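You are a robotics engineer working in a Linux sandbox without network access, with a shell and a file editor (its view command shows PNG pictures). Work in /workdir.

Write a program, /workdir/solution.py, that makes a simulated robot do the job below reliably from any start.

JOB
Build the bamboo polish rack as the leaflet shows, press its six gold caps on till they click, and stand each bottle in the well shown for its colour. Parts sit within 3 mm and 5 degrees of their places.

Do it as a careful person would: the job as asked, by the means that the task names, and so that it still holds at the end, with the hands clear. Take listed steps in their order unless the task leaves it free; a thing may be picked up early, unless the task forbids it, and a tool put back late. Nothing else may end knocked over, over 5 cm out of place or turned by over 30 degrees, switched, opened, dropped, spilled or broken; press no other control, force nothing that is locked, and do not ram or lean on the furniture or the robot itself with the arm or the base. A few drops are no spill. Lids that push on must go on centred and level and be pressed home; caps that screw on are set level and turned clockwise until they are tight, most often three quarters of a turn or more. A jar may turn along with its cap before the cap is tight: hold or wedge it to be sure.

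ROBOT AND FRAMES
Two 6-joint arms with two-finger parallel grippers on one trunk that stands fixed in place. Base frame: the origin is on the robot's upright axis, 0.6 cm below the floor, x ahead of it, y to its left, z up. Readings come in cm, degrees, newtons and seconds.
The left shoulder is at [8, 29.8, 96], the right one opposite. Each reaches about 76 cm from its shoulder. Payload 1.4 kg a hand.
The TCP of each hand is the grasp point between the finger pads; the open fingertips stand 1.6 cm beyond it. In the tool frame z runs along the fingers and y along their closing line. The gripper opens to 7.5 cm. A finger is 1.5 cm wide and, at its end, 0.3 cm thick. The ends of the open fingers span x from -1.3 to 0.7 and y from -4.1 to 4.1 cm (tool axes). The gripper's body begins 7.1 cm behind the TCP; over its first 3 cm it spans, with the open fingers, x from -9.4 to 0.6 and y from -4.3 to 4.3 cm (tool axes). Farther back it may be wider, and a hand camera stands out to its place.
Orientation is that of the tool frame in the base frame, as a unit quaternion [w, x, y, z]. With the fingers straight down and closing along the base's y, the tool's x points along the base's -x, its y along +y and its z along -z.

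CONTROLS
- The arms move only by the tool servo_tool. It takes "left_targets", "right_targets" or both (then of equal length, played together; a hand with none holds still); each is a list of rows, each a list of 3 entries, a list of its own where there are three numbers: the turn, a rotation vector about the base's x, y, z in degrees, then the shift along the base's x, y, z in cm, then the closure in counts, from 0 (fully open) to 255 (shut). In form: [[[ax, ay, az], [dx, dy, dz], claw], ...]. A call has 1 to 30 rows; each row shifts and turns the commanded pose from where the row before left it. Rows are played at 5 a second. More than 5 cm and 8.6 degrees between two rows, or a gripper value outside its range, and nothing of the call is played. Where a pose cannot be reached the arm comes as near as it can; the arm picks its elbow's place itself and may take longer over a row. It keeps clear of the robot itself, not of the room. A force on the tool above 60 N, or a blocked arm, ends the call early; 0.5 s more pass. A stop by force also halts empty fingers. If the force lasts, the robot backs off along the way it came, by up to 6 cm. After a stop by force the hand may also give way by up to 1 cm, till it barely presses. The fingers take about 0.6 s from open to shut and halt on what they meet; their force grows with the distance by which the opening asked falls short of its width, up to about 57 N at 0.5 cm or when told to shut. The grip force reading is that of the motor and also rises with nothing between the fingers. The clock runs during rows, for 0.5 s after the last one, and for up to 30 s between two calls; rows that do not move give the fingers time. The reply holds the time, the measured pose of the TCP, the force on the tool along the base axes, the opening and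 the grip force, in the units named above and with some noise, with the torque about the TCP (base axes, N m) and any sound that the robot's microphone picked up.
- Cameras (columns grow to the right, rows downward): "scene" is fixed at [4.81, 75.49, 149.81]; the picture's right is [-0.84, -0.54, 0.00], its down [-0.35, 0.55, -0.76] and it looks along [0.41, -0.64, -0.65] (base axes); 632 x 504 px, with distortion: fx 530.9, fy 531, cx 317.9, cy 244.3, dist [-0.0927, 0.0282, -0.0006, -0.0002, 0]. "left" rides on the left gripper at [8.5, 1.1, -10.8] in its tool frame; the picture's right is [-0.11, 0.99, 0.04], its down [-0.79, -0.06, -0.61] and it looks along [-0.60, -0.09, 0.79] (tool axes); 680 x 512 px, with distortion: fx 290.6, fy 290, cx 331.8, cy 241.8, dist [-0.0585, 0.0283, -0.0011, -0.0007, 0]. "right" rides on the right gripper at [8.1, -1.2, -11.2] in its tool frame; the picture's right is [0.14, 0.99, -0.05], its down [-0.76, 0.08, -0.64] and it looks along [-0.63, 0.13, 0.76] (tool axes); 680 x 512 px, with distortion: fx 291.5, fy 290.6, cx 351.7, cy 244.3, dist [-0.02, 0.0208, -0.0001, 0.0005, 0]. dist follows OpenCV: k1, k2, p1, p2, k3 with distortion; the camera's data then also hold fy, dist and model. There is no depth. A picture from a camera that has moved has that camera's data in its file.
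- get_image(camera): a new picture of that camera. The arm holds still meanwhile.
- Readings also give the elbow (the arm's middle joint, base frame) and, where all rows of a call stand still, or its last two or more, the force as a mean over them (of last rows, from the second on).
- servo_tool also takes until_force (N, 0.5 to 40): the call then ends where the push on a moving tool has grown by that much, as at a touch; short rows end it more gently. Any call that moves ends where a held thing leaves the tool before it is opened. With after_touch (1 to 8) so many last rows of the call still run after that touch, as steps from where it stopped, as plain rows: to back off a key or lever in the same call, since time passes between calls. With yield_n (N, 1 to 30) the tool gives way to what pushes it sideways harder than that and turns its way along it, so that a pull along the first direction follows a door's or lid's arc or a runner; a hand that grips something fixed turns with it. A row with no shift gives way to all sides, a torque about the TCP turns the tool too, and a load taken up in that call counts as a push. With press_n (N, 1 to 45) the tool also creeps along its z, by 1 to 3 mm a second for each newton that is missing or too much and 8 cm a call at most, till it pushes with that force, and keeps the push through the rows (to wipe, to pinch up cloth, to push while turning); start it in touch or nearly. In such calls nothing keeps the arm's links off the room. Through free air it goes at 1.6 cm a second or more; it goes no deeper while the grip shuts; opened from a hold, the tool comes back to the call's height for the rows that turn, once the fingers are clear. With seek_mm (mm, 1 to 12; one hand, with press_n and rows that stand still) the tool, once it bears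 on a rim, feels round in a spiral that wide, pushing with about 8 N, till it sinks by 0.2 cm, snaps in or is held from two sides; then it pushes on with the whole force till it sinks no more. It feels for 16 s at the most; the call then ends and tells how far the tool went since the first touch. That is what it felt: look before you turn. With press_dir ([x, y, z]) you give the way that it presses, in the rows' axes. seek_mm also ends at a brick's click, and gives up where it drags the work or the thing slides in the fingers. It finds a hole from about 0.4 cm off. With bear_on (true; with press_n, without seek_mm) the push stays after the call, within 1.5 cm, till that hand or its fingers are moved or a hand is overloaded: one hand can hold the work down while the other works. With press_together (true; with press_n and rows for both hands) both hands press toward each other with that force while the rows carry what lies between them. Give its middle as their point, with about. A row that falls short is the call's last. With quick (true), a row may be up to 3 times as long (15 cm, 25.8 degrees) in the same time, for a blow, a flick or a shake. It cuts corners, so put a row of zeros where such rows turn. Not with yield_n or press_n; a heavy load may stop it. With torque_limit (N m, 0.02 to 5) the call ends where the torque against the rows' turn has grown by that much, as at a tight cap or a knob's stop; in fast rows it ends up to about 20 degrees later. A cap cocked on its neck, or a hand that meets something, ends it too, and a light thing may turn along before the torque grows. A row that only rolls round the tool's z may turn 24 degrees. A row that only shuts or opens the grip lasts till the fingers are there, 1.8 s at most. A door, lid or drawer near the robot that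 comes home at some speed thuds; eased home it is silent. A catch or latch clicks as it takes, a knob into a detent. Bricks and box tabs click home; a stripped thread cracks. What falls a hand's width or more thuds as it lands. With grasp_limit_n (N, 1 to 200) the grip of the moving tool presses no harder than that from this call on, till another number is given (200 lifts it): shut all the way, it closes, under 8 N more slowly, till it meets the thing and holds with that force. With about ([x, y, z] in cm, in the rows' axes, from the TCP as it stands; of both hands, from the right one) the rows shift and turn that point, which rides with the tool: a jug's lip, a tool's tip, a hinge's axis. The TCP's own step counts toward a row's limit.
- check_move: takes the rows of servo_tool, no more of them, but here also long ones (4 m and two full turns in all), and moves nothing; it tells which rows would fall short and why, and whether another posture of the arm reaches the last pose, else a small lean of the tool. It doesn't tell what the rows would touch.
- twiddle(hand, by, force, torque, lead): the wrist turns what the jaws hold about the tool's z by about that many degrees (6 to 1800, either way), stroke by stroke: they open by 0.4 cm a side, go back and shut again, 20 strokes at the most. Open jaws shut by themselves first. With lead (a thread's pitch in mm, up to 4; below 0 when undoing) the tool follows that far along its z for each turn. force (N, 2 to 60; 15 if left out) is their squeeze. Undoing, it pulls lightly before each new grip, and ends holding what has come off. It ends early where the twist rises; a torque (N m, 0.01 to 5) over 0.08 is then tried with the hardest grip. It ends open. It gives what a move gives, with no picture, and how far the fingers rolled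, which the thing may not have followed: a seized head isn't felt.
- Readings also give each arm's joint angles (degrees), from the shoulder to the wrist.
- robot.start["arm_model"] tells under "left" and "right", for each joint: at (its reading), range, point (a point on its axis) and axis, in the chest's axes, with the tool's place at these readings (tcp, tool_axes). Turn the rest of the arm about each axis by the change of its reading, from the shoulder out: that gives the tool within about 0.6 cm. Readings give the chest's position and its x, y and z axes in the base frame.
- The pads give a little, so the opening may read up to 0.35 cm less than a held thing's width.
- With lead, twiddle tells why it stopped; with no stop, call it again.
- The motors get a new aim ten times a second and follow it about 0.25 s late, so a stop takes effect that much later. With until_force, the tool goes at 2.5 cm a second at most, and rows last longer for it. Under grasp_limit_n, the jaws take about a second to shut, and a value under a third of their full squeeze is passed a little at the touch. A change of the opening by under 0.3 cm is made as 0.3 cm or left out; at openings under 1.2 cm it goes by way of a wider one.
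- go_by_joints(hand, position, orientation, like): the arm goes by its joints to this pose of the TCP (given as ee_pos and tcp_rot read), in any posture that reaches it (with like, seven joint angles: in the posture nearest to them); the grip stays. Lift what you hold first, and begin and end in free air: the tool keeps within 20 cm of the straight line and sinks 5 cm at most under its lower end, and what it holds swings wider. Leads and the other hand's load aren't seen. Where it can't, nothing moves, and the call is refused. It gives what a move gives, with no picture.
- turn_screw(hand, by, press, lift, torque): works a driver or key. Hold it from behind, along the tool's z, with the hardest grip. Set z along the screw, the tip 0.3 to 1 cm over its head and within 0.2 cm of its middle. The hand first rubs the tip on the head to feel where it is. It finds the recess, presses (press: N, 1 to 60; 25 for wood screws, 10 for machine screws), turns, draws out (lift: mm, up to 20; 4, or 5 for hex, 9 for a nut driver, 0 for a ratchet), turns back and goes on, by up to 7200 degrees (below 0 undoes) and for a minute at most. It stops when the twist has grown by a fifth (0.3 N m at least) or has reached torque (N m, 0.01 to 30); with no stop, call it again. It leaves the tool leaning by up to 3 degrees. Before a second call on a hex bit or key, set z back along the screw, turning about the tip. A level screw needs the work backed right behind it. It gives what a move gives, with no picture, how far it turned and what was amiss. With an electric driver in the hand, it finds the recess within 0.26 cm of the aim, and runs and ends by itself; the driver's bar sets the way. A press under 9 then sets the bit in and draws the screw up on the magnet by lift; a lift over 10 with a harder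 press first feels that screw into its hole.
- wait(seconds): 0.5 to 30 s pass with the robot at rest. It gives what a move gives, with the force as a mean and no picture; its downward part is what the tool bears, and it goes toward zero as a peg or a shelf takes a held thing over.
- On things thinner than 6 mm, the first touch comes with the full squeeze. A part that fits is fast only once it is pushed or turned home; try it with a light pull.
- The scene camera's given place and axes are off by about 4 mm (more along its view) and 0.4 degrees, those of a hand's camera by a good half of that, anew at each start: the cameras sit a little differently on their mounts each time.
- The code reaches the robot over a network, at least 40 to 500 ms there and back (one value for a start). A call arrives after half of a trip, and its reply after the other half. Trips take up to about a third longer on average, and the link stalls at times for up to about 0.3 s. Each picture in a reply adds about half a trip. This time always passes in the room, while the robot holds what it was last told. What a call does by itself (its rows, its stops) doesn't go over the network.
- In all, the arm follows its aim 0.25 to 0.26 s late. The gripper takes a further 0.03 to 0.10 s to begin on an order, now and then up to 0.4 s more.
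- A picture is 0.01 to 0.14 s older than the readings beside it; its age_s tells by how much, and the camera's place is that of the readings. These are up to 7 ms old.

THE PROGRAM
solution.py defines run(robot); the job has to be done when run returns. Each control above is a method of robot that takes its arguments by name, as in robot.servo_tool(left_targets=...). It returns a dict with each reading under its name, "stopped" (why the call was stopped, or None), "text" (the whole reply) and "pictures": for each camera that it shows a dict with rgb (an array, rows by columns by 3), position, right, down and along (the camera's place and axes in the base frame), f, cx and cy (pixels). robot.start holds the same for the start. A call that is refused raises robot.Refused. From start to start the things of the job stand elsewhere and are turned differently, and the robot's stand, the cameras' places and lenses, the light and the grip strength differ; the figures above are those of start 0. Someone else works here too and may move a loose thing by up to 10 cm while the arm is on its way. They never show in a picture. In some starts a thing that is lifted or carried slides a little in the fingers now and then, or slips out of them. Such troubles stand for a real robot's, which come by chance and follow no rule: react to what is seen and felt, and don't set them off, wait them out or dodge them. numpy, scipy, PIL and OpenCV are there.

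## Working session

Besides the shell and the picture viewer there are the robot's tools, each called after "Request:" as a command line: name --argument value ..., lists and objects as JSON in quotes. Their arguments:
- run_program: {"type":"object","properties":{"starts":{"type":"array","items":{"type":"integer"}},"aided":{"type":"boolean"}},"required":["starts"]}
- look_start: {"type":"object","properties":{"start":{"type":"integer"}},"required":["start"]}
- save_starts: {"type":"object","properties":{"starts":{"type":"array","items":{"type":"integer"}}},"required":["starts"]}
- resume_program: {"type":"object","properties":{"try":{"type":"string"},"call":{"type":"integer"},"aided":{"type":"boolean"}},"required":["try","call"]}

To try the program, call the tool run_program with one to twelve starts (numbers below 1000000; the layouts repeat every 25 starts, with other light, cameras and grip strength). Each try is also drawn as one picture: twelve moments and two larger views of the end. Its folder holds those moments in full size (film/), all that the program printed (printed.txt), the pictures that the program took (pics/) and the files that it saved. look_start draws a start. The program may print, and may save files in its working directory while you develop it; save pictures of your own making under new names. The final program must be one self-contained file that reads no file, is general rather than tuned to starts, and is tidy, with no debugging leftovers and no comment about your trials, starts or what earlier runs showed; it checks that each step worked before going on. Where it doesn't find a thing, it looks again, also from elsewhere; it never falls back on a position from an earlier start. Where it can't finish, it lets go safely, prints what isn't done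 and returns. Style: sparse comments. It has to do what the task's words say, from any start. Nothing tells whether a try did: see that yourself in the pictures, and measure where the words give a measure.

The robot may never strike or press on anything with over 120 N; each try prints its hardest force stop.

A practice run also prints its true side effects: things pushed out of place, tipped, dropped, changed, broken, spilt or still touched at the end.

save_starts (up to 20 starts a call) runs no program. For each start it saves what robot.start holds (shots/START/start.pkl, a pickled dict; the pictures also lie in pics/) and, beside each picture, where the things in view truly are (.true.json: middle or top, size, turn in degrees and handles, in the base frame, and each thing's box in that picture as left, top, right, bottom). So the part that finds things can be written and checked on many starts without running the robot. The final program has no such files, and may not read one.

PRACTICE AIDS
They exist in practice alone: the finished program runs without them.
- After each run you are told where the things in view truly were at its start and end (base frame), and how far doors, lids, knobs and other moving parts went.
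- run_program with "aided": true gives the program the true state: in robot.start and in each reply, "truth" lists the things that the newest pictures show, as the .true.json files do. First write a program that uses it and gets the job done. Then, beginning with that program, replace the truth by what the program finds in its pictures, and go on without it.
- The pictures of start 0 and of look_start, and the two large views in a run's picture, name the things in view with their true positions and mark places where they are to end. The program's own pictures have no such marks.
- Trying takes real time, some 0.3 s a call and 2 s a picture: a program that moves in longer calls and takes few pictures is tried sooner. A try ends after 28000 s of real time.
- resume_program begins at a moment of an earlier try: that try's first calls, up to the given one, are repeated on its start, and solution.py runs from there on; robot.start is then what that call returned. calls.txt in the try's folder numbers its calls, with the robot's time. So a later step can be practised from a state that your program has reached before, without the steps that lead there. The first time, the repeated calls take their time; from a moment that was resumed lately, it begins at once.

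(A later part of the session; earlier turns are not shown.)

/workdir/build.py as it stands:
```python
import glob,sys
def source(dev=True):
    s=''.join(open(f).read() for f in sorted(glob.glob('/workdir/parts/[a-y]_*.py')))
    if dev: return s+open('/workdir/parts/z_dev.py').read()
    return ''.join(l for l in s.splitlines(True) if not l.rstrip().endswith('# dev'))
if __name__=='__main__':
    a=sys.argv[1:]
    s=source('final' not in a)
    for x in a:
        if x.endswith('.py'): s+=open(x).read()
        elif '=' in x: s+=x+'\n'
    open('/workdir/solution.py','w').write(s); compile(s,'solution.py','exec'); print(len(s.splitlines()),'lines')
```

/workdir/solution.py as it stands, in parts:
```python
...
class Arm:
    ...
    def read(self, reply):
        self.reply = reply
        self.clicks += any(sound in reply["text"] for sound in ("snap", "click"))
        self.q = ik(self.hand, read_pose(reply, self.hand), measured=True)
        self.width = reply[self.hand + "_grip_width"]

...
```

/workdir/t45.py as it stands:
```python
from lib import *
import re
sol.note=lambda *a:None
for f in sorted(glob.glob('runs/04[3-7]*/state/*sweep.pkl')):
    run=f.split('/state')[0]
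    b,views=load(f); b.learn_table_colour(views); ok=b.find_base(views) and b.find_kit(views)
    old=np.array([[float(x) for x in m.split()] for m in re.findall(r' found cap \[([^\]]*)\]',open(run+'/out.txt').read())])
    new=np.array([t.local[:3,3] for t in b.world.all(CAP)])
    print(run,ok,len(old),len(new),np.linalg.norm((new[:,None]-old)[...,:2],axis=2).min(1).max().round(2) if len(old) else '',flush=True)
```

```bash
cd /workdir && cat parts/j_job.py
```

```text
# ---------------------------------------------------------------- the job

BASE_DRAG = 2.5
TRIES = 8
FRAME = [(SIDE, end) for end in (1, -1)] + [(SHELF, row) for row in range(3)]
PEGS = [(CAP, row, end) for row in (2, 1, 0) for end in (-1, 1)]
WELLS = [(BOTTLE, row, column) for row in (2, 1, 0) for column in (2, 1, 0)]


def between_pads(shape, local, point):
    """A part's pose in the tool once the closing fingers have centred and aligned it."""
    across = local[1, :3]
    across = unit(across * (1, 1, 0)) if not shape.period else np.round(across * (np.abs(across) == np.abs(across).max()) / np.abs(across).max())
    grip = apply(local, point)
    turn = np.cross(local[:3, :3] @ across, (0, 1, 0)) / RAD
    return shift(0, -grip[1], 0) @ about(rot(turn * (np.linalg.norm(turn) < (4 if shape is CAP else 20))), grip) @ local


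class Job:
    def __init__(self, robot):
        self.bench = Bench(robot)
        self.world, self.planner = self.bench.world, Planner(self.bench)
        self.bottles, self.built, self.done, self.silent = [], {}, set(), collections.Counter()

    def peg(self, end, row, height):
        """A point on a peg's axis, at a height above its step."""
        return apply(self.world.place_of(self.built[SIDE, end]), np.array([0, ROW_Y[row], STEP_TOP[row] + height]) * self.world.scale)

    def seat(self, place):
        """The pose that a part has to take, going by the parts that are already there."""
        shape, *index = place
        base, s = self.bench.base.local, self.world.scale
        if shape is SIDE:
            return base @ shift(index[0] * SLOT_X * s, 0, SLOT_FLOOR * s)
        if shape is SHELF:
            a, b = (self.peg(end, index[0], PEG_HEIGHT) for end in (-1, 1))
            return pose(rz(np.arctan2(*(b - a)[1::-1]) / RAD), (a + b) / 2 - UP * PEG_HEIGHT * s)
        if shape is CAP:
            return pose(base[:3, :3], self.peg(index[1], index[0], PEG_HEIGHT) - UP * (PEG_HEIGHT - SHELF_TOP) * s)
        return self.world.place_of(self.built[SHELF, index[0]]) @ shift(WELL_X[index[1]] * s, 0, WELL_FLOOR * s)

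    def confirm(self, thing, arm):
        """Makes sure, just before the hand comes down, that nothing has been moved."""
        expected = self.world.middle_of(thing)
        arm.look()
        note("  before grip", thing.fit, np.linalg.norm(self.world.middle_of(thing) - expected))  # dev
        if thing.just_found:
            thing.lost |= thing.fits_worse(0.55, 0.3)
        else:
            thing.lost |= thing.fits_worse(0.8, 0.55) or np.linalg.norm(self.world.middle_of(thing) - expected) > 1
        if any(other.lost and not other.missed for other in self.world.things):
            raise Trouble("a part isn't where it was")

    def grasp(self, thing, stop):
        arm, hold, world = self.bench.use(stop.arm.hand), stop.hold, self.world
        world.reframe(thing, inv(world.place_of(thing)) @ stop.T)
        arm.open_on_the_way(hold.opening)
        arm.travel(arm.joints(raised(stop.T @ hold.tool, stop.height)))
        self.confirm(thing, arm)
        if thing.shape is BASE:
            arm.slide(raised(thing.local @ hold.tool, 1.3))
            arm.look()
            arm.slide(raised(thing.local @ hold.tool, 1.0))
            arm.trim(0.1)
        arm.slide(world.place_of(thing) @ hold.tool)
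        arm.trim(0.12)
        arm.grip(0)
        note("  grip", arm.width, hold.width, arm.reply[arm.hand + "_grasp_force"])  # dev
        if abs(arm.width - hold.width) > 0.4:
            arm.grip(max(hold.opening, arm.width + 1))
            thing.lost = True
            raise Trouble(f"the {thing.shape.name} wasn't gripped")

    def pick(self, thing, stop):
        arm, world = stop.arm, self.world
        self.grasp(thing, stop)
        world.hand_over(thing, arm.hand, arm.hand, arm.q)
        world.constrain(thing, between_pads(thing.shape, thing.local, stop.hold.point), (0, 1, 0, 1, 0, 1),
                        (0.4, 1.0, 0.4, 0.05, 0.04, 0.05), PAD * UP)
        arm.held, arm.hold, arm.picked_at, thing.just_found = thing, stop.hold, arm.q, False
        arm.lift(3.5, learn=0.7)
        arm.look()

    def inspect(self, arm):
        """Looks how the held part sits in the fingers, over the bare spot that it came from."""
        arm.lift(2, learn=0)
        arm.travel(arm.lifted(arm.picked_at, 6))
        self.world.loosen(arm.held, after_slide(arm.held.shape), PAD * UP)
        arm.look()

    def release(self, arm, carrier, height):
        thing, arm.held = arm.held, None
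        self.world.hand_over(thing, carrier, arm.hand, arm.q)
        self.world.loosen(thing, np.array([1, 1, 0.5, 0.06, 0.06, 0.08]))
        arm.grip(arm.hold.opening)
        arm.lift(height)
        arm.look()

    def put_down(self, stop):
        arm = stop.arm
        fitting = Fitting(arm, shift(*stop.T[:3, 3]), stop.T, np.zeros(3), (0, 0, 0), (0, 0, 3))
        arm.travel(arm.joints(fitting.tool()))
        arm.look()
        fitting.then(3, offset=(0, 0, 0.5)).then(3, offset=(0, 0, 0)).then(1, force=(0, 0, -1)).go()
        self.release(arm, None, stop.height)

    def insert(self, thing, place, stop):
        arm, s = stop.arm, self.world.scale
        entry, fit = FITS[thing.shape]
        pivot, turn, offset = entry(s)
        way = pose(rz(round(yaw_of(inv(self.seat(place)) @ stop.T) / 15) * 15))

        def poised(height):
            seat = self.seat(place)
            return Fitting(arm, seat, seat @ way, pivot, turn, offset + UP * height)

        def still_held_as(known):
            arm.look()
            ends = thing.shape.skin * s * (1 if thing.shape.period else UP)
            note("  slid", np.linalg.norm(apply(known, ends) - apply(thing.local, ends), axis=1).max())  # dev
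            return np.linalg.norm(apply(known, ends) - apply(thing.local, ends), axis=1).max() < 0.4 and not thing.fits_worse(0.5, 0.3)

        def go_in(wary):
            known = thing.local
            arm.travel(arm.joints(poised(3.5).tool()))
            for height in (0.9, 0.6):
                if not still_held_as(known) and wary:
                    return False
                self.check_base()
                fitting = poised(height)
                arm.slide(fitting.tool())
            arm.trim(0.1)
            keep("fit", self, place, stop, fitting)  # dev
            self.world.loosen(self.bench.base, on_table(0.15, 0.6))
            return fit(fitting, s)

        for wary in (True, True, False):
            if go_in(wary):
                break
            note("MISFIT", thing.shape.name)  # dev
            self.inspect(arm)
        else:
            raise Trouble(f"the {thing.shape.name} wouldn't go in")
        self.world.reframe(thing, inv(way))
        self.release(arm, self.bench.base, stop.height)
        self.built[place] = thing
        if not self.sits(place):
            self.world.loosen(thing, np.array([3, 3, 1, 0.2, 0.2, 0.2]))
            self.verify([place], arm)

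    def verify(self, places, arm):
        """Looks from more and more sides till each of these parts has been seen in its place."""
        target = np.mean([self.world.middle_of(self.built[place]) for place in places], 0)
        arm.open_on_the_way(FULL_OPENING)
        try:
            for way in SEARCH_LOOKS:
                if places and arm.look_at(target, [way]):
                    places = [place for place in places if not self.sits(place)]
        finally:
            for thing in map(self.built.pop, places):
                thing.lost = thing.fit is None or thing.fits_worse(0.6, 0.4)
        if places:
            raise Trouble(f"a {places[0][0].name} doesn't sit in its place")

    def move_aside(self, thing, kept_free):
        pick, put = self.planner.aside(thing, kept_free=kept_free)
        note("ASIDE", thing.shape.name, pick.arm.hand, pick.T[:2, 3], put.T[:2, 3])  # dev
        self.pick(thing, pick)
        self.put_down(put)

    def make_room(self, thing):
        """Deals with a part that no grip gets at."""
        obstacle = self.planner.obstacle(thing)
        if obstacle:
            self.move_aside(obstacle, [shift(*self.world.middle_of(thing)[:2], 0)])
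        else:
            self.rake(thing)

    def rake(self, thing):
        """Draws a part nearer or into the open with the shut fingers."""
        def fingers(offset):
            return pose(R, self.world.top_of(thing) + offset - R @ touch)

        arm, R, touch, stroke = self.planner.rake(thing)
        note("RAKE", thing.shape.name, self.world.top_of(thing), 180 - lean_of(R), touch)  # dev
        self.bench.use(arm.hand).open_on_the_way(3)
        arm.travel(arm.joints(fingers(3 * UP)))
        self.confirm(thing, arm)
        arm.grip(0)
        arm.slide(fingers(0.6 * UP))
        arm.look()
        arm.slide(fingers(0.4 * UP))
        arm.trim(0.1)
        path = [arm.joints(fingers(share * stroke)) for share in np.r_[0, 0, 0, np.linspace(0, 1, 14), 1, 1]]
        force = (0.1 * stroke - UP) * (0.7 if thing.shape is CAP else 2)
        thing.lost = True
        arm.play(path, [arm.push_for(q, force * (min(1, k / 8), min(1, k / 8), min(1, k / 2)), touch) for k, q in enumerate(path)])
        thing.local = shift(*stroke) @ thing.local
        arm.lift(4, learn=0)
        self.bench.find_again(thing)

    def check_base(self):
        base = self.bench.base
        if base.lost or base.fits_worse(0.3, 0) and all(thing.fit is None or thing.fits_worse(0.4, 0.4) for thing in self.built.values()):
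            base.lost = True
            raise Trouble("the base isn't where it was")

    def sits(self, place):
        """Whether the last picture shows the part in its place."""
        thing = self.built[place]
        off = inv(self.seat(place)) @ self.world.place_of(thing)
        note("  seated", twist_of(off), thing.fit)  # dev
        seen = thing.fit is not None and not thing.fits_worse(0.6, 0.4)
        return seen and np.linalg.norm(off[:2, 3]) < 0.35 and abs(off[2, 3]) < 0.5 and lean_of(off) < (3 if thing.shape.period else 6)

    def fetch_base(self):
        """Clears a way and drags the bare base by its rim to within a short reach."""
        world, base = self.world, self.bench.base
        for _ in range(3):
            way, blocking = self.planner.base_move()
            if not way:
                break
            for thing in sorted(blocking, key=lambda thing: -thing.shape.skin[:, 2].max()):
                self.move_aside(thing, way)
            keep("step", self)  # dev
            stop = self.planner.base_grip(way)
            arm = stop.arm
            self.grasp(base, stop)
            start, in_hand = base.local, inv(arm.tool()) @ base.local
            step = (way[-1] - start)[:3, 3]
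            shares = (1 - np.cos(np.linspace(0, np.pi, 8 + int(np.linalg.norm(step))))) / 2
            path = [arm.joints(blend(start, way[-1], share) @ inv(in_hand)) for share in shares]
            base.lost = True
            arm.play(path, [arm.push_for(q, BASE_DRAG * unit(step), in_hand[:3, 3]) for q in path])
            arm.play([arm.q] * 3)
            world.put(base, None, level(arm.tool() @ in_hand, 0), on_table(0.5, 3))
            arm.grip(stop.hold.opening)
            arm.lift(4)
            arm.open_on_the_way(FULL_OPENING)
            arm.look_at(base.local[:3, 3], SEARCH_LOOKS[:2])
            note("dragged", arm.hand, base.local[:2, 3], yaw_of(base.local), base.fit)  # dev

    def press(self, place):
        """Presses a cap from straight above, ever harder, till it clicks. Pressed off centre, it cocks and needs another try."""
        def fingers(height):
            return pose(R, self.world.top_of(cap) + UP * height - R @ (FINGERTIPS + (0, aside, 0)))

        def bear(forces):
            arm.play([q] * len(forces), [arm.push_for(q, -1.12 * force * UP, FINGERTIPS) for force in forces])

        cap = self.built[place]
        hand, R = self.planner.presser(cap)
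        arm = self.bench.use(hand)
        for aside in (0, 0.17, -0.17):
            arm.open_on_the_way(4)
            arm.travel(arm.joints(fingers(2)))
            arm.look()
            arm.grip(0)
            arm.slide(fingers(0.4))
            arm.trim(0.08)
            arm.slide(fingers(0), learn=0)
            q, clicks = arm.aim, arm.clicks
            # The jolt of a stiff cap going home may stop the arm.
            with contextlib.suppress(Trouble):
                bear([1, 4, 9, 14])
                for force in (20, 26, 31, 35, 39, 43, 46, 49, 52):
                    bear([force] * 2)
                    if arm.clicks > clicks or arm.overdrive() > 14.6 or np.linalg.norm(arm.reply[hand + "_force"]) > 49:
                        break
                note("  press", hand, aside, force, arm.reply[hand + "_force"], arm.overdrive(), arm.clicks > clicks)  # dev
                bear(np.linspace(force, 0, 8))
            if arm.clicks > clicks:
                self.done.add((self.press, place))
                del self.silent[place]
                return arm.lift(2, learn=0)
            arm.lift(2, learn=0)
        self.verify([place], arm)
        self.silent[place] += 1
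        if self.silent[place] < 3:
            raise Trouble("a cap didn't click")

    def install(self, place):
        shape, *index = place
        if shape is BOTTLE:
            thing = self.bottles[3 * (2 - index[0]) + index[1]]
        else:
            thing = min(self.loose(shape), key=self.remoteness)
        for _ in range(5):
            if thing.lost:
                self.bench.find_again(thing)
            pick, put, final = self.planner.carry(thing, self.seat(place))
            if not pick:
                self.make_room(thing)
                continue
            note("CARRY", shape.name, self.world.things.index(thing), index, pick.arm.hand, "tilt", round(180 - lean_of(pick.hold.tool)), pick.hold.point, pick.cost, put.cost, final)  # dev
            self.pick(thing, pick)
            if final:
                return self.insert(thing, place, put)
            self.put_down(put)
        raise Trouble(f"a {shape.name} couldn't be brought to its place")

    def remoteness(self, thing):
        """Low for the parts to take first: those on the rack, then the near ones."""
        middle = self.world.middle_of(thing)
        return np.linalg.norm(middle - mount_of(self.bench.nearest_arm(middle).hand)) + 200 * thing.lost - 100 * self.lies_on_rack(thing)

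    def lies_on_rack(self, thing):
        points = apply(inv(self.bench.base.local) @ self.world.place_of(thing), thing.shape.skin * self.world.scale)
        return BASE.distance(points / self.world.scale * (1, 1, 0)).min() <= 0

    def loose(self, shape):
        return [thing for thing in self.world.all(shape) if thing not in self.built.values()]

    def free_hands(self):
        """After a trouble: backs off, and puts down whatever is still in the fingers."""
        for arm in self.bench.arms.values():
            if arm.held:
                arm.pause()
            if arm.held and arm.width < arm.hold.width - 0.6:
                self.world.hand_over(arm.held, None, arm.hand, arm.q)
                arm.held.lost, arm.held = True, None
            if arm.tool()[2, 3] < 18:
                arm.glide([arm.lifted(arm.q, height) for height in (1.5, 3)], 0.5, 0)
            if arm.held:
                thing = arm.held
                self.put_down(self.planner.aside(thing, [Stop(arm, arm.hold, arm.tool(), 0, 0)])[1])
                thing.lost = True

    def survey(self):
        self.bottles = self.bench.survey()

    def check_bottles(self):
        self.verify(WELLS, self.bench.use(self.bench.nearest_arm(self.bench.base.local[:3, 3]).hand))

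    def withdraw(self):
        for arm in self.bench.arms.values():
            arm.park()

    def pending(self):
        """The steps that are still to do, in the leaflet's order."""
        steps = [(self.survey,), (self.fetch_base,)]
        steps += [(self.install, place) for place in FRAME + PEGS]
        steps += [(self.press, (CAP, row, end)) for end in (1, -1) for row in range(3)]
        steps += [(self.install, place) for place in WELLS] + [(self.check_bottles,), (self.withdraw,)]
        return [step for step in steps if not (step[-1] in self.built if step[0] == self.install else step in self.done)]

    def build(self):
        troubles, troubled = collections.Counter(), False
        while self.pending():
            action, *arguments = step = self.pending()[0]
            if DEV.get("stop") == len(self.built) and self.bottles: return  # dev
            try:
                if troubled:
                    self.free_hands()
                keep("step", self)  # dev
                if self.bottles:
                    self.bench.find_lost()
                action(*arguments)
                self.done.add(step)
                troubled = False
            except Trouble as trouble:
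                note("TROUBLE", trouble)  # dev
                print(f"Trying again: {trouble}.")
                troubles[step] += 1
                troubled = True
                if troubles[step] == TRIES:
                    raise

    def let_go(self):
        """Leaves the table safely, as far as that can be done."""
        for action in (self.free_hands, self.free_hands, self.withdraw):
            with contextlib.suppress(Trouble):
                action()

    def report(self):
        for action, *places in self.pending():
            print("Not done:", action.__name__.replace("_", " "), *[f"{shape.name} {index}" for shape, *index in places])
        for _, *index in self.silent:
            print(f"Not confirmed: no click was heard from cap {index}")


def run(robot):
    job = Job(robot)
    try:
        job.build()
    except Trouble as trouble:
        print(f"Giving up: {trouble}.")
        job.let_go()
    job.report()
```

```bash
cd /workdir && cat x_drop.py x_job.py; cat parts/z_dev.py; ps aux | grep python | head; free -m; nproc
```

```text
DROP = None; DROPP = 0.35; DROPMAX = 5
_send = Arm.send
def send(self, rows):
    if 'rng' not in DEV:
        seed = int(abs(self.robot.start['left_ee_pos'][0] * 100 + self.robot.start['right_ee_pos'][1] * 1e4)) + DEV['n']
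        DEV['rng'] = np.random.default_rng(seed); DEV['drops'] = 0; DEV['lastdrop'] = []
        DEV['kinds'] = DROP or [('side', 'cap', 'bottle'), ('shelf', 'cap', 'bottle'), ('cap', 'bottle'), ('bottle',)][DEV['rng'].integers(4)]
    rng = DEV['rng']
    far = np.linalg.norm(np.sum([r[1] for r in rows], 0)) > 8
    if self.held and far and 5 < len(rows) < 30 and self.held.shape.name in DEV['kinds'] and self.held not in DEV['lastdrop'] \
            and DEV['drops'] < DROPMAX and rng.random() < DROPP * (1.5 if self.held.shape.period else 1):
        DEV['drops'] += 1; DEV['lastdrop'].append(self.held)
        k = rng.integers(0, len(rows))
        rows = [[a, d, c if i < k else self.counts(self.hold.width + 1.5)] for i, (a, d, c) in enumerate(rows + [[[0, 0, 0], [0, 0, 0], 0]] * 3)][:k + 3]
        _send(self, rows + [[[0, 0, 0], [0, 0, 3], rows[-1][2]]] + [[[0, 0, 0], [0, 0, 0], 255]] * 5)
        self.command = DEV['cmd'][self.hand]; self.aim = self.q
        near = sorted([t for t in self.reply.get('truth') or [] if self.held.shape.name in t['name']], key=lambda t: np.linalg.norm(np.array(t['centre'][:2]) - self.tool()[:2, 3]) - t['tilt'])[:1]
        note('TEXT DROP', self.held.shape.name, self.tool()[:3, 3], [(t['centre'], t['tilt']) for t in near])
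        raise Trouble('dropped')
    return _send(self, rows)
def tracked(self, rows, inner=_send):
    T = DEV.setdefault('cmd', {}).get(self.hand)
    if T is None:
        T = self.command
    else:
        for a, d, c in rows: T = pose(rot(a) @ T[:3, :3], T[:3, 3] + d)
    DEV['cmd'][self.hand] = T
    try: inner(self, rows)
    except Trouble: DEV['cmd'][self.hand] = self.command; raise
_send = tracked
Arm.send = send
STATE = None; STOP = None
def run(robot):
    DEV['stop'] = STOP
    try:
        if STATE:
            robot = Recorder(robot, int(os.path.basename(STATE).split('_')[0])); job = load('/workdir/runs/' + STATE, robot)[0]
        else:
            robot = Recorder(robot); job = Job(robot)
        DEV['job'] = job
        job.build()
    except Trouble: note(traceback.format_exc()); print('GAVE UP'); job.let_go()
    except Exception: note(traceback.format_exc()); print('CRASH')
    job.report()
    keep('end', job)
    note('time', time.time() - DEV['t0'], time.process_time())


# ---------------------------------------------------------------- development only
import os, pickle, time, copy, sys, traceback
np.set_printoptions(precision=2, suppress=True, linewidth=200)
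DEV = {"out": None, "n": 0, "t0": time.time(), "draw": True}


def note(*a):
    print(f"[{DEV['n']}]", *[round(float(x), 2) if isinstance(x, (float, np.floating)) else x for x in a], file=DEV["out"], flush=True)


class Recorder:
    def __init__(s, robot, n=0):
        s.robot, s.start, s.Refused = robot, robot.start, robot.Refused
        DEV["out"] = open("out.txt", "w"); DEV["n"] = n; s.log = open("calls.pkl", "wb"); s.put("start", {}, robot.start)
    def put(s, name, kw, r):
        pickle.dump((DEV["n"], name, kw, dict(r, pictures={c: {k: v for k, v in p.items() if k != "rgb"} for c, p in r["pictures"].items()})), s.log); s.log.flush()
    def __getattr__(s, name):
        def call(**kw):
            DEV["n"] += 1
            r = getattr(s.robot, name)(**kw); s.put(name, kw, r)
            if name != "get_image":
                extra = [l for l in r["text"].split("\n") if l.strip() and not l.startswith(("left_", "right_", "chest", "clock", "left joints", "right joints", "stops so far"))]
                if extra: note("TEXT", extra)
            return r
        return call


class Pick(pickle.Pickler):
    def persistent_id(s, o):
        if isinstance(o, Shape): return ("shape", o.name)
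        if isinstance(o, type) and globals().get(o.__name__) is o: return ("class", o.__name__)
        if type(o).__name__ in ("Recorder", "Replay", "Fake"): return ("robot", 0)
    def reducer_override(s, o):
        if isinstance(o, View): return object.__new__, (View,), dict(o.__dict__, cache={})
        return NotImplemented


class Fake: pass


def load(path, robot=Fake()):
    class U(pickle.Unpickler):
        def persistent_load(s, k):
            if k[0] == "shape": return [v for v in globals().values() if isinstance(v, Shape) and v.name == k[1]][0]
            return globals()[k[1]] if k[0] == "class" else robot
    return U(open(path, "rb")).load()


def keep(tag, *state):
    if DEV["out"]:
        os.makedirs("state", exist_ok=True)
        with open(f"state/{DEV['n']:03d}_{tag}.pkl", "wb") as f: Pick(f).dump(state)


def overlay(w, view, z=1, mask=False):
    im = view.rgb[..., ::-1].copy()
    if mask: im[cv2.morphologyEx(view.clear.astype(np.uint8), cv2.MORPH_GRADIENT, np.ones((2, 2))) > 0] = (255, 100, 0)
    im = cv2.resize(im, None, fx=z, fy=z, interpolation=cv2.INTER_CUBIC); tool = view.pose @ inv(w.bracket(view.hand))
    th = [t for t in w.things if not t.lost and (t.carrier == view.hand or t.carrier not in SIGN)]
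    pl = [(t.shape, w.place_of(t, tool)) for t in th]
    for t, (s, T) in zip(th, pl):
        p, uv, n = w.visible_outline(view, s, T, pl)
        if not len(uv): continue
        d, f = view.find_edges(uv, n, np.full(len(uv), 2.), not t.carrier and s is CAP)
        for u, g in zip(uv, f & (abs(d) < 1.2)): cv2.circle(im, tuple((((u + .5) * z - .5) * 16).round().astype(int)), 10, (0, 255, 0) if g else (0, 0, 255), -1, cv2.LINE_AA, 4)
    return im


def saw(w, view):
    bad = [f"{t.shape.name}{w.things.index(t)}:{t.fit:.2f}" for t in w.things if t.fit is not None and (t.fit < 0.4 or t.carrier in SIGN)]
    if bad: note("  fit", *bad)
    if DEV["out"] and DEV["draw"]:
        os.makedirs("ov", exist_ok=True); cv2.imwrite(f"ov/{DEV['n']:03d}.jpg", overlay(w, view), [1, 88])
agent    10030  0.0  0.0   4320  2680 ?        S    07:17   0:00 grep python
               total        used        free      shared  buff/cache   available
Mem:            3983         571        2879          13         767        3412
Swap:              0           0           0
2
```

```bash
cd /workdir && cat parts/g_survey.py
```

```text
# ---------------------------------------------------------------- looking over the table

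TABLE_AREA = (14, 86, -66, 70)
KIT = {SHELF: 3, SIDE: 2, BOTTLE: 9, CAP: 6}
# Azimuth and heading (both toward the middle), radius and tilt of the hand.
SURVEY = {"left": [(0, 0, 17, 10), (0, -30, 21, 20), (-30, 15, 21, 20), (-28, 45, 32, 20), (8, 70, 40, 12),
                   (14, 5, 43, 20), (30, 30, 41, 10), (48, 0, 36, 5), (35, 45, 29, 5), (10, 10, 24, 0)],
          "right": [(0, 0, 26, 0), (10, -45, 38, 10), (3, -10, 43, 20), (3, 45, 38, 10),
                    (14, 5, 43, 20), (30, 30, 41, 10), (48, 0, 36, 5), (35, 45, 29, 5)]}
# Distance, tilt, swing and roll of closer looks.
CLOSE_LOOKS = [(27, 0, 0, 55), (28, 22, -40, 0), (28, 25, 0, 0), (28, 22, 40, 0), (27, 0, 0, -55)]
SEARCH_LOOKS = [(28, 5), (28, 20, -35), (28, 20, 35)]
CAP_LOOKS = [(19, 15, -40), (19, 15, 40), (19, 15)]


def spots_in(area, step):
    return lattice(np.arange(area[0], area[1], step), np.arange(area[2], area[3], step), [0])


def level(T, height=None):
    return pose(rz(yaw_of(T)), (T[0, 3], T[1, 3], T[2, 3] if height is None else height))


class Bench:
    """The two arms and what they know of the table."""

    def __init__(self, robot):
        start = robot.start
        brackets = {hand: inv(read_pose(start, hand)) @ camera_pose(start["pictures"][hand]) for hand in SIGN}
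        self.world = World(brackets, table_height=74.5)
        self.arms = {hand: Arm(robot, self.world, hand) for hand in SIGN}
        self.base = self.room = None

    def use(self, hand):
        """Hands the middle of the table to one arm."""
        for arm in self.arms.values():
            if arm.hand != hand:
                arm.park()
        return self.arms[hand]

    def nearest_arm(self, point):
        return self.arms[min(SIGN, key=lambda hand: np.linalg.norm(point - mount_of(hand)))]

    def sweep(self, hand, turn=0.0):
        arm, inward, views = self.use(hand), -SIGN[hand], []
        arm.grip(FULL_OPENING)
        for azimuth, heading, radius, tilt in SURVEY[hand]:
            place = mount_of(hand) + rz(inward * (azimuth + turn)) @ (radius, 0, 3)
            arm.travel(np.clip(ik(hand, pose(tool_rot(inward * (heading - 2 * turn), tilt), place)), LOW_LIMIT, HIGH_LIMIT))
            views.append(arm.snap())
        return views

    def learn_table_colour(self, views):
        spots = lattice(np.arange(32, 52), np.arange(-35, 35), [0])
        for hand in SIGN:
            tones = []
            for view in views:
                if view.hand == hand:
                    self.world.locate(view)
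                    uv = view.pixels(spots)
                    tones.append(view.at(view.tones(), uv[view.at(view.clear, uv)]))
            tones, grey = np.vstack(tones), np.zeros(3)
            for tint in (0.3, 0.2, 0.12):
                grey = np.median(tones[np.linalg.norm((tones - grey)[:, :2], axis=1) < tint], 0)
            self.world.grey[hand] = grey
        for view in views:
            self.world.locate(view)

    def find_base(self, views):
        """Finds the base with arms that are not yet calibrated, and calibrates both on it."""
        world, best = self.world, {}
        for view in views:
            world.locate(view)
            for T, score in world.search(BASE, [view], BASE.rests, 1, spots_in((25, 70, -35, 35), 1.0), (3, 3, 4, 1, 1, 1), (0.7, 0.45)):
                score += 0.5 * view.at(view.clear, view.pixels(apply(T, BASE.skin))).mean()
                if score > best.get(view.hand, [1.3])[0]:
                    best[view.hand] = score, level(T, 0), view
        note("base", [(round(s, 2), T[:3, 3]) for s, T, _ in best.values()])  # dev
        if len(best) < 2:
            return False
        for _, T, first in sorted(best.values(), key=lambda sighting: -sighting[0]):
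            self.base = self.base or world.add(BASE, T if T[0, 1] > 0 else T @ pose(rz(180)), on_table(2, 4))
            for view in sorted(views, key=lambda view: np.abs(view.q - first.q).sum()):
                if view.hand == first.hand:
                    world.observe(view)
        return True

    def find_kit(self, views):
        world = self.world
        self.find_leaflet(views)
        for shape, count in KIT.items():
            missing = count - len(world.all(shape))
            if not missing:
                continue
            for view in views:
                world.locate(view)
            cells = spots_in(TABLE_AREA, 0.4)
            if not shape.period:
                self.map_table(views)
                cells = cells[self.room_at(cells) > -2.5]
            for T, score in world.search(shape, views, shape.rests[:1], missing, cells, least=(0.3, 0.47 if shape is CAP else 0.55)):
                note("found", shape.name, T[:3, 3], round(yaw_of(T)), round(score, 2))  # dev
                thing = world.add(shape, level(T, shape.rests[0][2, 3] * world.scale), on_table(0.3, 2))
                if shape is SIDE:
                    thing.in_holder = True
                    world.loosen(thing, np.array([0.5, 0.5, 0, 0, 0, 0.05]))
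            if shape in (SIDE, CAP):
                world.fade(2)
                for view in views:
                    world.observe(view)
        return all(len(world.all(shape)) == count for shape, count in KIT.items())

    def map_table(self, views):
        """For each centimetre of the table, the distance to its edge or to anything that isn't of the kit."""
        world = self.world
        xs, ys = np.arange(*TABLE_AREA[:2]), np.arange(*TABLE_AREA[2:])
        cells = lattice(xs, ys, [0])
        placed = world.placed()
        bare, other = np.zeros((2, len(cells)))
        for view in views:
            world.locate(view)
            known = view.cover([apply(inv(view.pose) @ T, hull * world.scale) for shape, T in placed for hull in shape.hulls], 3)
            votes = view.votes("table", cells, ~known)
            bare, other = bare + (votes > 0), other + (votes < 0)
        free = bare > 0.5 * other
        for shape, T in placed:
            if shape is not SIDE:
                free |= shape.distance(apply(inv(T), cells) / world.scale) < 1.5
        free = np.pad(ndimage.median_filter(free.reshape(len(xs), len(ys)), 3), 1)
        patches = ndimage.label(ndimage.binary_opening(free, np.ones((3, 3))))[0]
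        free &= ndimage.binary_dilation(patches == np.bincount(patches[patches > 0]).argmax(), iterations=2)
        self.room = np.where(free, ndimage.distance_transform_edt(free) - 0.5, 0.5 - ndimage.distance_transform_edt(~free))[1:-1, 1:-1]

    def room_at(self, points):
        return ndimage.map_coordinates(self.room, (points[:, :2] - TABLE_AREA[::2]).T, order=1, cval=-5)

    def find_leaflet(self, views):
        for view in views:
            self.world.locate(view)
        plans = find_plans(views)
        plans = [plan for plan in plans if np.linalg.norm((plan.pose - plans[0].pose)[:3, 3]) < 6]
        self.world.furniture = [(LEAFLET, leaflet_pose(plans))] if plans else []
        return plans[:3]

    def read_leaflet(self, views):
        """The nine colours that the leaflet shows, or None."""
        plans = self.find_leaflet(views)
        for ways in ([(24, 30), (22, 35, 15), (24, 25, -15)], [(30, 40), (30, 20, 20), (26, 30, -20)]):
            target = plans[0].pose[:3, 3] if plans else self.base.local[:3, 3] + (12, 0, 10)
            views = views + self.use("right").look_at(target, ways)
            plans = self.find_leaflet(views)
            if len(plans) == 3 and plans[0].clarity > 0.25:
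                break
        return np.median([plan.tones for plan in plans], 0) if plans else None

    def survey(self):
        """Finds the kit, and gives the bottles in the leaflet's order."""
        world, views = self.world, []
        for turn in (0, 6, -5):
            views = views[-18:] + self.sweep("left", turn) + self.sweep("right", turn)
            keep("sweep", self, views)  # dev
            if not world.grey:
                self.learn_table_colour(views)
            if (self.base or self.find_base(views)) and self.find_kit(views):
                break
        else:
            raise Trouble("the whole kit wasn't found")
        self.map_table(views)
        rightmost = min(apply(thing.local, thing.shape.skin)[:, 1].min() for thing in world.things)
        world.right_limit = min(-43, rightmost - 7)
        painted = [bottle_tone(world, bottle.local, views) for bottle in world.all(BOTTLE)]
        shown = self.read_leaflet(views)
        if shown is None or any(tone is None for tone in painted):
            raise Trouble("the colours couldn't be read")
        for bottle, tone in zip(world.all(BOTTLE), painted):
            bottle.colour = tone
        for hand in ("right", "left"):
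            self.use(hand).look_at(self.base.local[:3, 3], CLOSE_LOOKS)
        self.shown = shown  # dev
        return [world.all(BOTTLE)[k] for k in match_colours(shown, painted)]

    def find_lost(self):
        for thing in 2 * self.world.things:
            if thing.lost and (thing is self.base or not thing.missed):
                self.find_again(thing)

    def find_again(self, thing):
        """Looks for a lost part round its last place, from more and more sides, and then all over the table."""
        world, last, views = self.world, self.world.middle_of(thing) * (1, 1, 0.3), []
        cells = spots_in(TABLE_AREA, 1.0 if thing is self.base else 0.4)
        cells = cells[self.room_at(cells) > (-10 if thing.shape.period else -2.5)]
        for hand in sorted(SIGN, key=lambda hand: np.linalg.norm(last - mount_of(hand))):
            arm = self.use(hand)
            arm.open_on_the_way(FULL_OPENING)
            fresh = arm.look_at(last, CLOSE_LOOKS if thing.missed else SEARCH_LOOKS)
            views += fresh
            self.notice_knocks(last, fresh)
            keep("search", self, thing, views)  # dev
            if fresh and self.recognise(thing, views, cells[np.linalg.norm(cells - last, axis=1) < 18]):
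                return
        sweep = self.sweep("left", 6 * thing.missed) + self.sweep("right", 6 * thing.missed)
        for view in sweep:
            world.observe(view)
        keep("search", self, thing, views + sweep)  # dev
        if not self.recognise(thing, views + sweep, cells):
            thing.missed = True
            raise Trouble(f"a {thing.shape.name} wasn't found again")

    def notice_knocks(self, spot, views):
        """Marks the loose parts near a spot as lost that fit none of these views."""
        for thing in self.world.standing():
            fits = [view.fits[thing] for view in views if thing in view.fits]
            if not thing.carrier and thing is not self.base and len(fits) > 1:
                near = np.linalg.norm(self.world.middle_of(thing) - spot) < 15
                thing.lost = near and max(fits) < (0.5 if thing.shape.period else 0.35)

    def recognise(self, thing, views, cells):
        world, shape, s = self.world, thing.shape, self.world.scale
        for view in views:
            world.locate(view)
        found = world.search(shape, views, shape.rests, 3 if shape is BOTTLE else 1, cells, least=(0.3, 0.5))
        for view in views[:6] * (shape is CAP):
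            found = found or world.search(shape, [view], shape.rests, 1, cells, least=(0.6, 0.7))
        best, tumbled = max([score for _, score in found], default=0.9), []
        if shape is not BASE and best < 1.2:
            last = world.place_of(thing)
            tumbled = world.search_tumbled(shape, last, world.best_views(views, last)[:4])
            note("refound tumbled?", best, [(T[:3, 3], round(lean_of(T)), round(score, 2)) for T, score in tumbled])  # dev
            tumbled = [(T, score) for T, score in tumbled if score > best + 0.1]
        for T, _ in tumbled or found:
            owner, tone = thing, bottle_tone(world, T, views) if shape is BOTTLE else None
            if tone is not None:
                owner = min(world.all(BOTTLE), key=lambda other: np.linalg.norm((other.colour - tone) * (1, 1, 0.4)) - 0.3 * other.lost)
            if owner.carrier and not owner.lost:
                continue
            note("refound", shape.name, world.things.index(owner), world.middle_of(owner), T[:3, 3], lean_of(T), _)  # dev
            if tumbled:
                world.put(owner, None, T, np.array([1.5, 1.5, 1.5, 0.15, 0.15, 0.15]))
            else:
                in_holder = shape is SIDE and lean_of(T) < 20 and T[2, 3] > HOLDER_TOP / 2
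                T = raised(T, in_holder * HOLDER_TOP * s - apply(T, shape.skin * s)[:, 2].min())
                world.put(owner, None, T @ pose(rz(180 * (shape is BASE and T[0, 1] < 0))), on_table(0.3, 2) + (1, 1, 0, 0, 0, 0.05))
                owner.in_holder = in_holder
            owner.just_found = True
            for view in world.best_views(views, T)[:3]:
                world.track(view)
        if shape is CAP and not thing.lost:
            self.examine(thing)
        return not thing.lost

    def examine(self, cap):
        """Tells from close by whether a cap stands, lies or is upside down."""
        world, middle = self.world, self.world.middle_of(cap)
        arm = self.use(self.nearest_arm(middle).hand)
        arm.open_on_the_way(FULL_OPENING)
        views = arm.look_at(middle, CAP_LOOKS)
        keep("examine", self, cap, views)  # dev
        if cap.lost or not views:
            return
        middle, cap.lost = world.middle_of(cap), True
        turns = [np.eye(3), rx(180)] + [rz(yaw) @ ry(90) for yaw in range(0, 360, 15)]
        poses = [pose(R, middle - R @ CAP.middle * world.scale) for R in turns]
        spread = np.diag([0, 0, 0, 0.1, 0.1, 0.1]) ** 2
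        scores = [np.mean([world.settle(CAP, T, spread, [view], world.placed(), count=160, rounds=4)[2] for view in views]) for T in poses]
        note("refound posture", np.array(scores[:2]), max(scores[2:]), np.argmax(scores[2:]) * 15)  # dev
        scores[0] += 0.02
        world.put(cap, None, poses[np.argmax(scores)], np.array([1, 1, 8, 0.15, 0.15, 0.06]))
        for view in views:
            world.observe(view)
```

```bash
cd /workdir && sleep 100; cat v/t45.txt; pkill -f t45.py; python3 build.py x_job.py x_drop.py; python3 -c "import ast;ast.parse(open('solution.py').read())"
```

```text
runs/043_start0 True 6 6 0.16
runs/043_start3 True 6 6 0.16
runs/044_start18 True 6 6 0.33
runs/044_start19 True 6 6 0.36
runs/044_start3 True 6 6 0.14
runs/044_start5 True 6 6 0.31
runs/046_start30 True 6 6 0.21
runs/046_start43 True 6 6 0.18
runs/046_start44 True 6 6 0.19
runs/046_start6 False 6 6 0.19
runs/046_start6 False 6 6 0.13
runs/046_start6 False 6 6 0.15
runs/047_start51 True 6 6 0.12
runs/047_start52 True 6 6 0.2
runs/047_start54 True 6 6 0.17
runs/047_start57 True 6 6 0.25
runs/047_start58 True 6 6 0.14
runs/047_start59 True 6 6 0.11
runs/047_start61 True 6 6 0.21
2484 lines
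```

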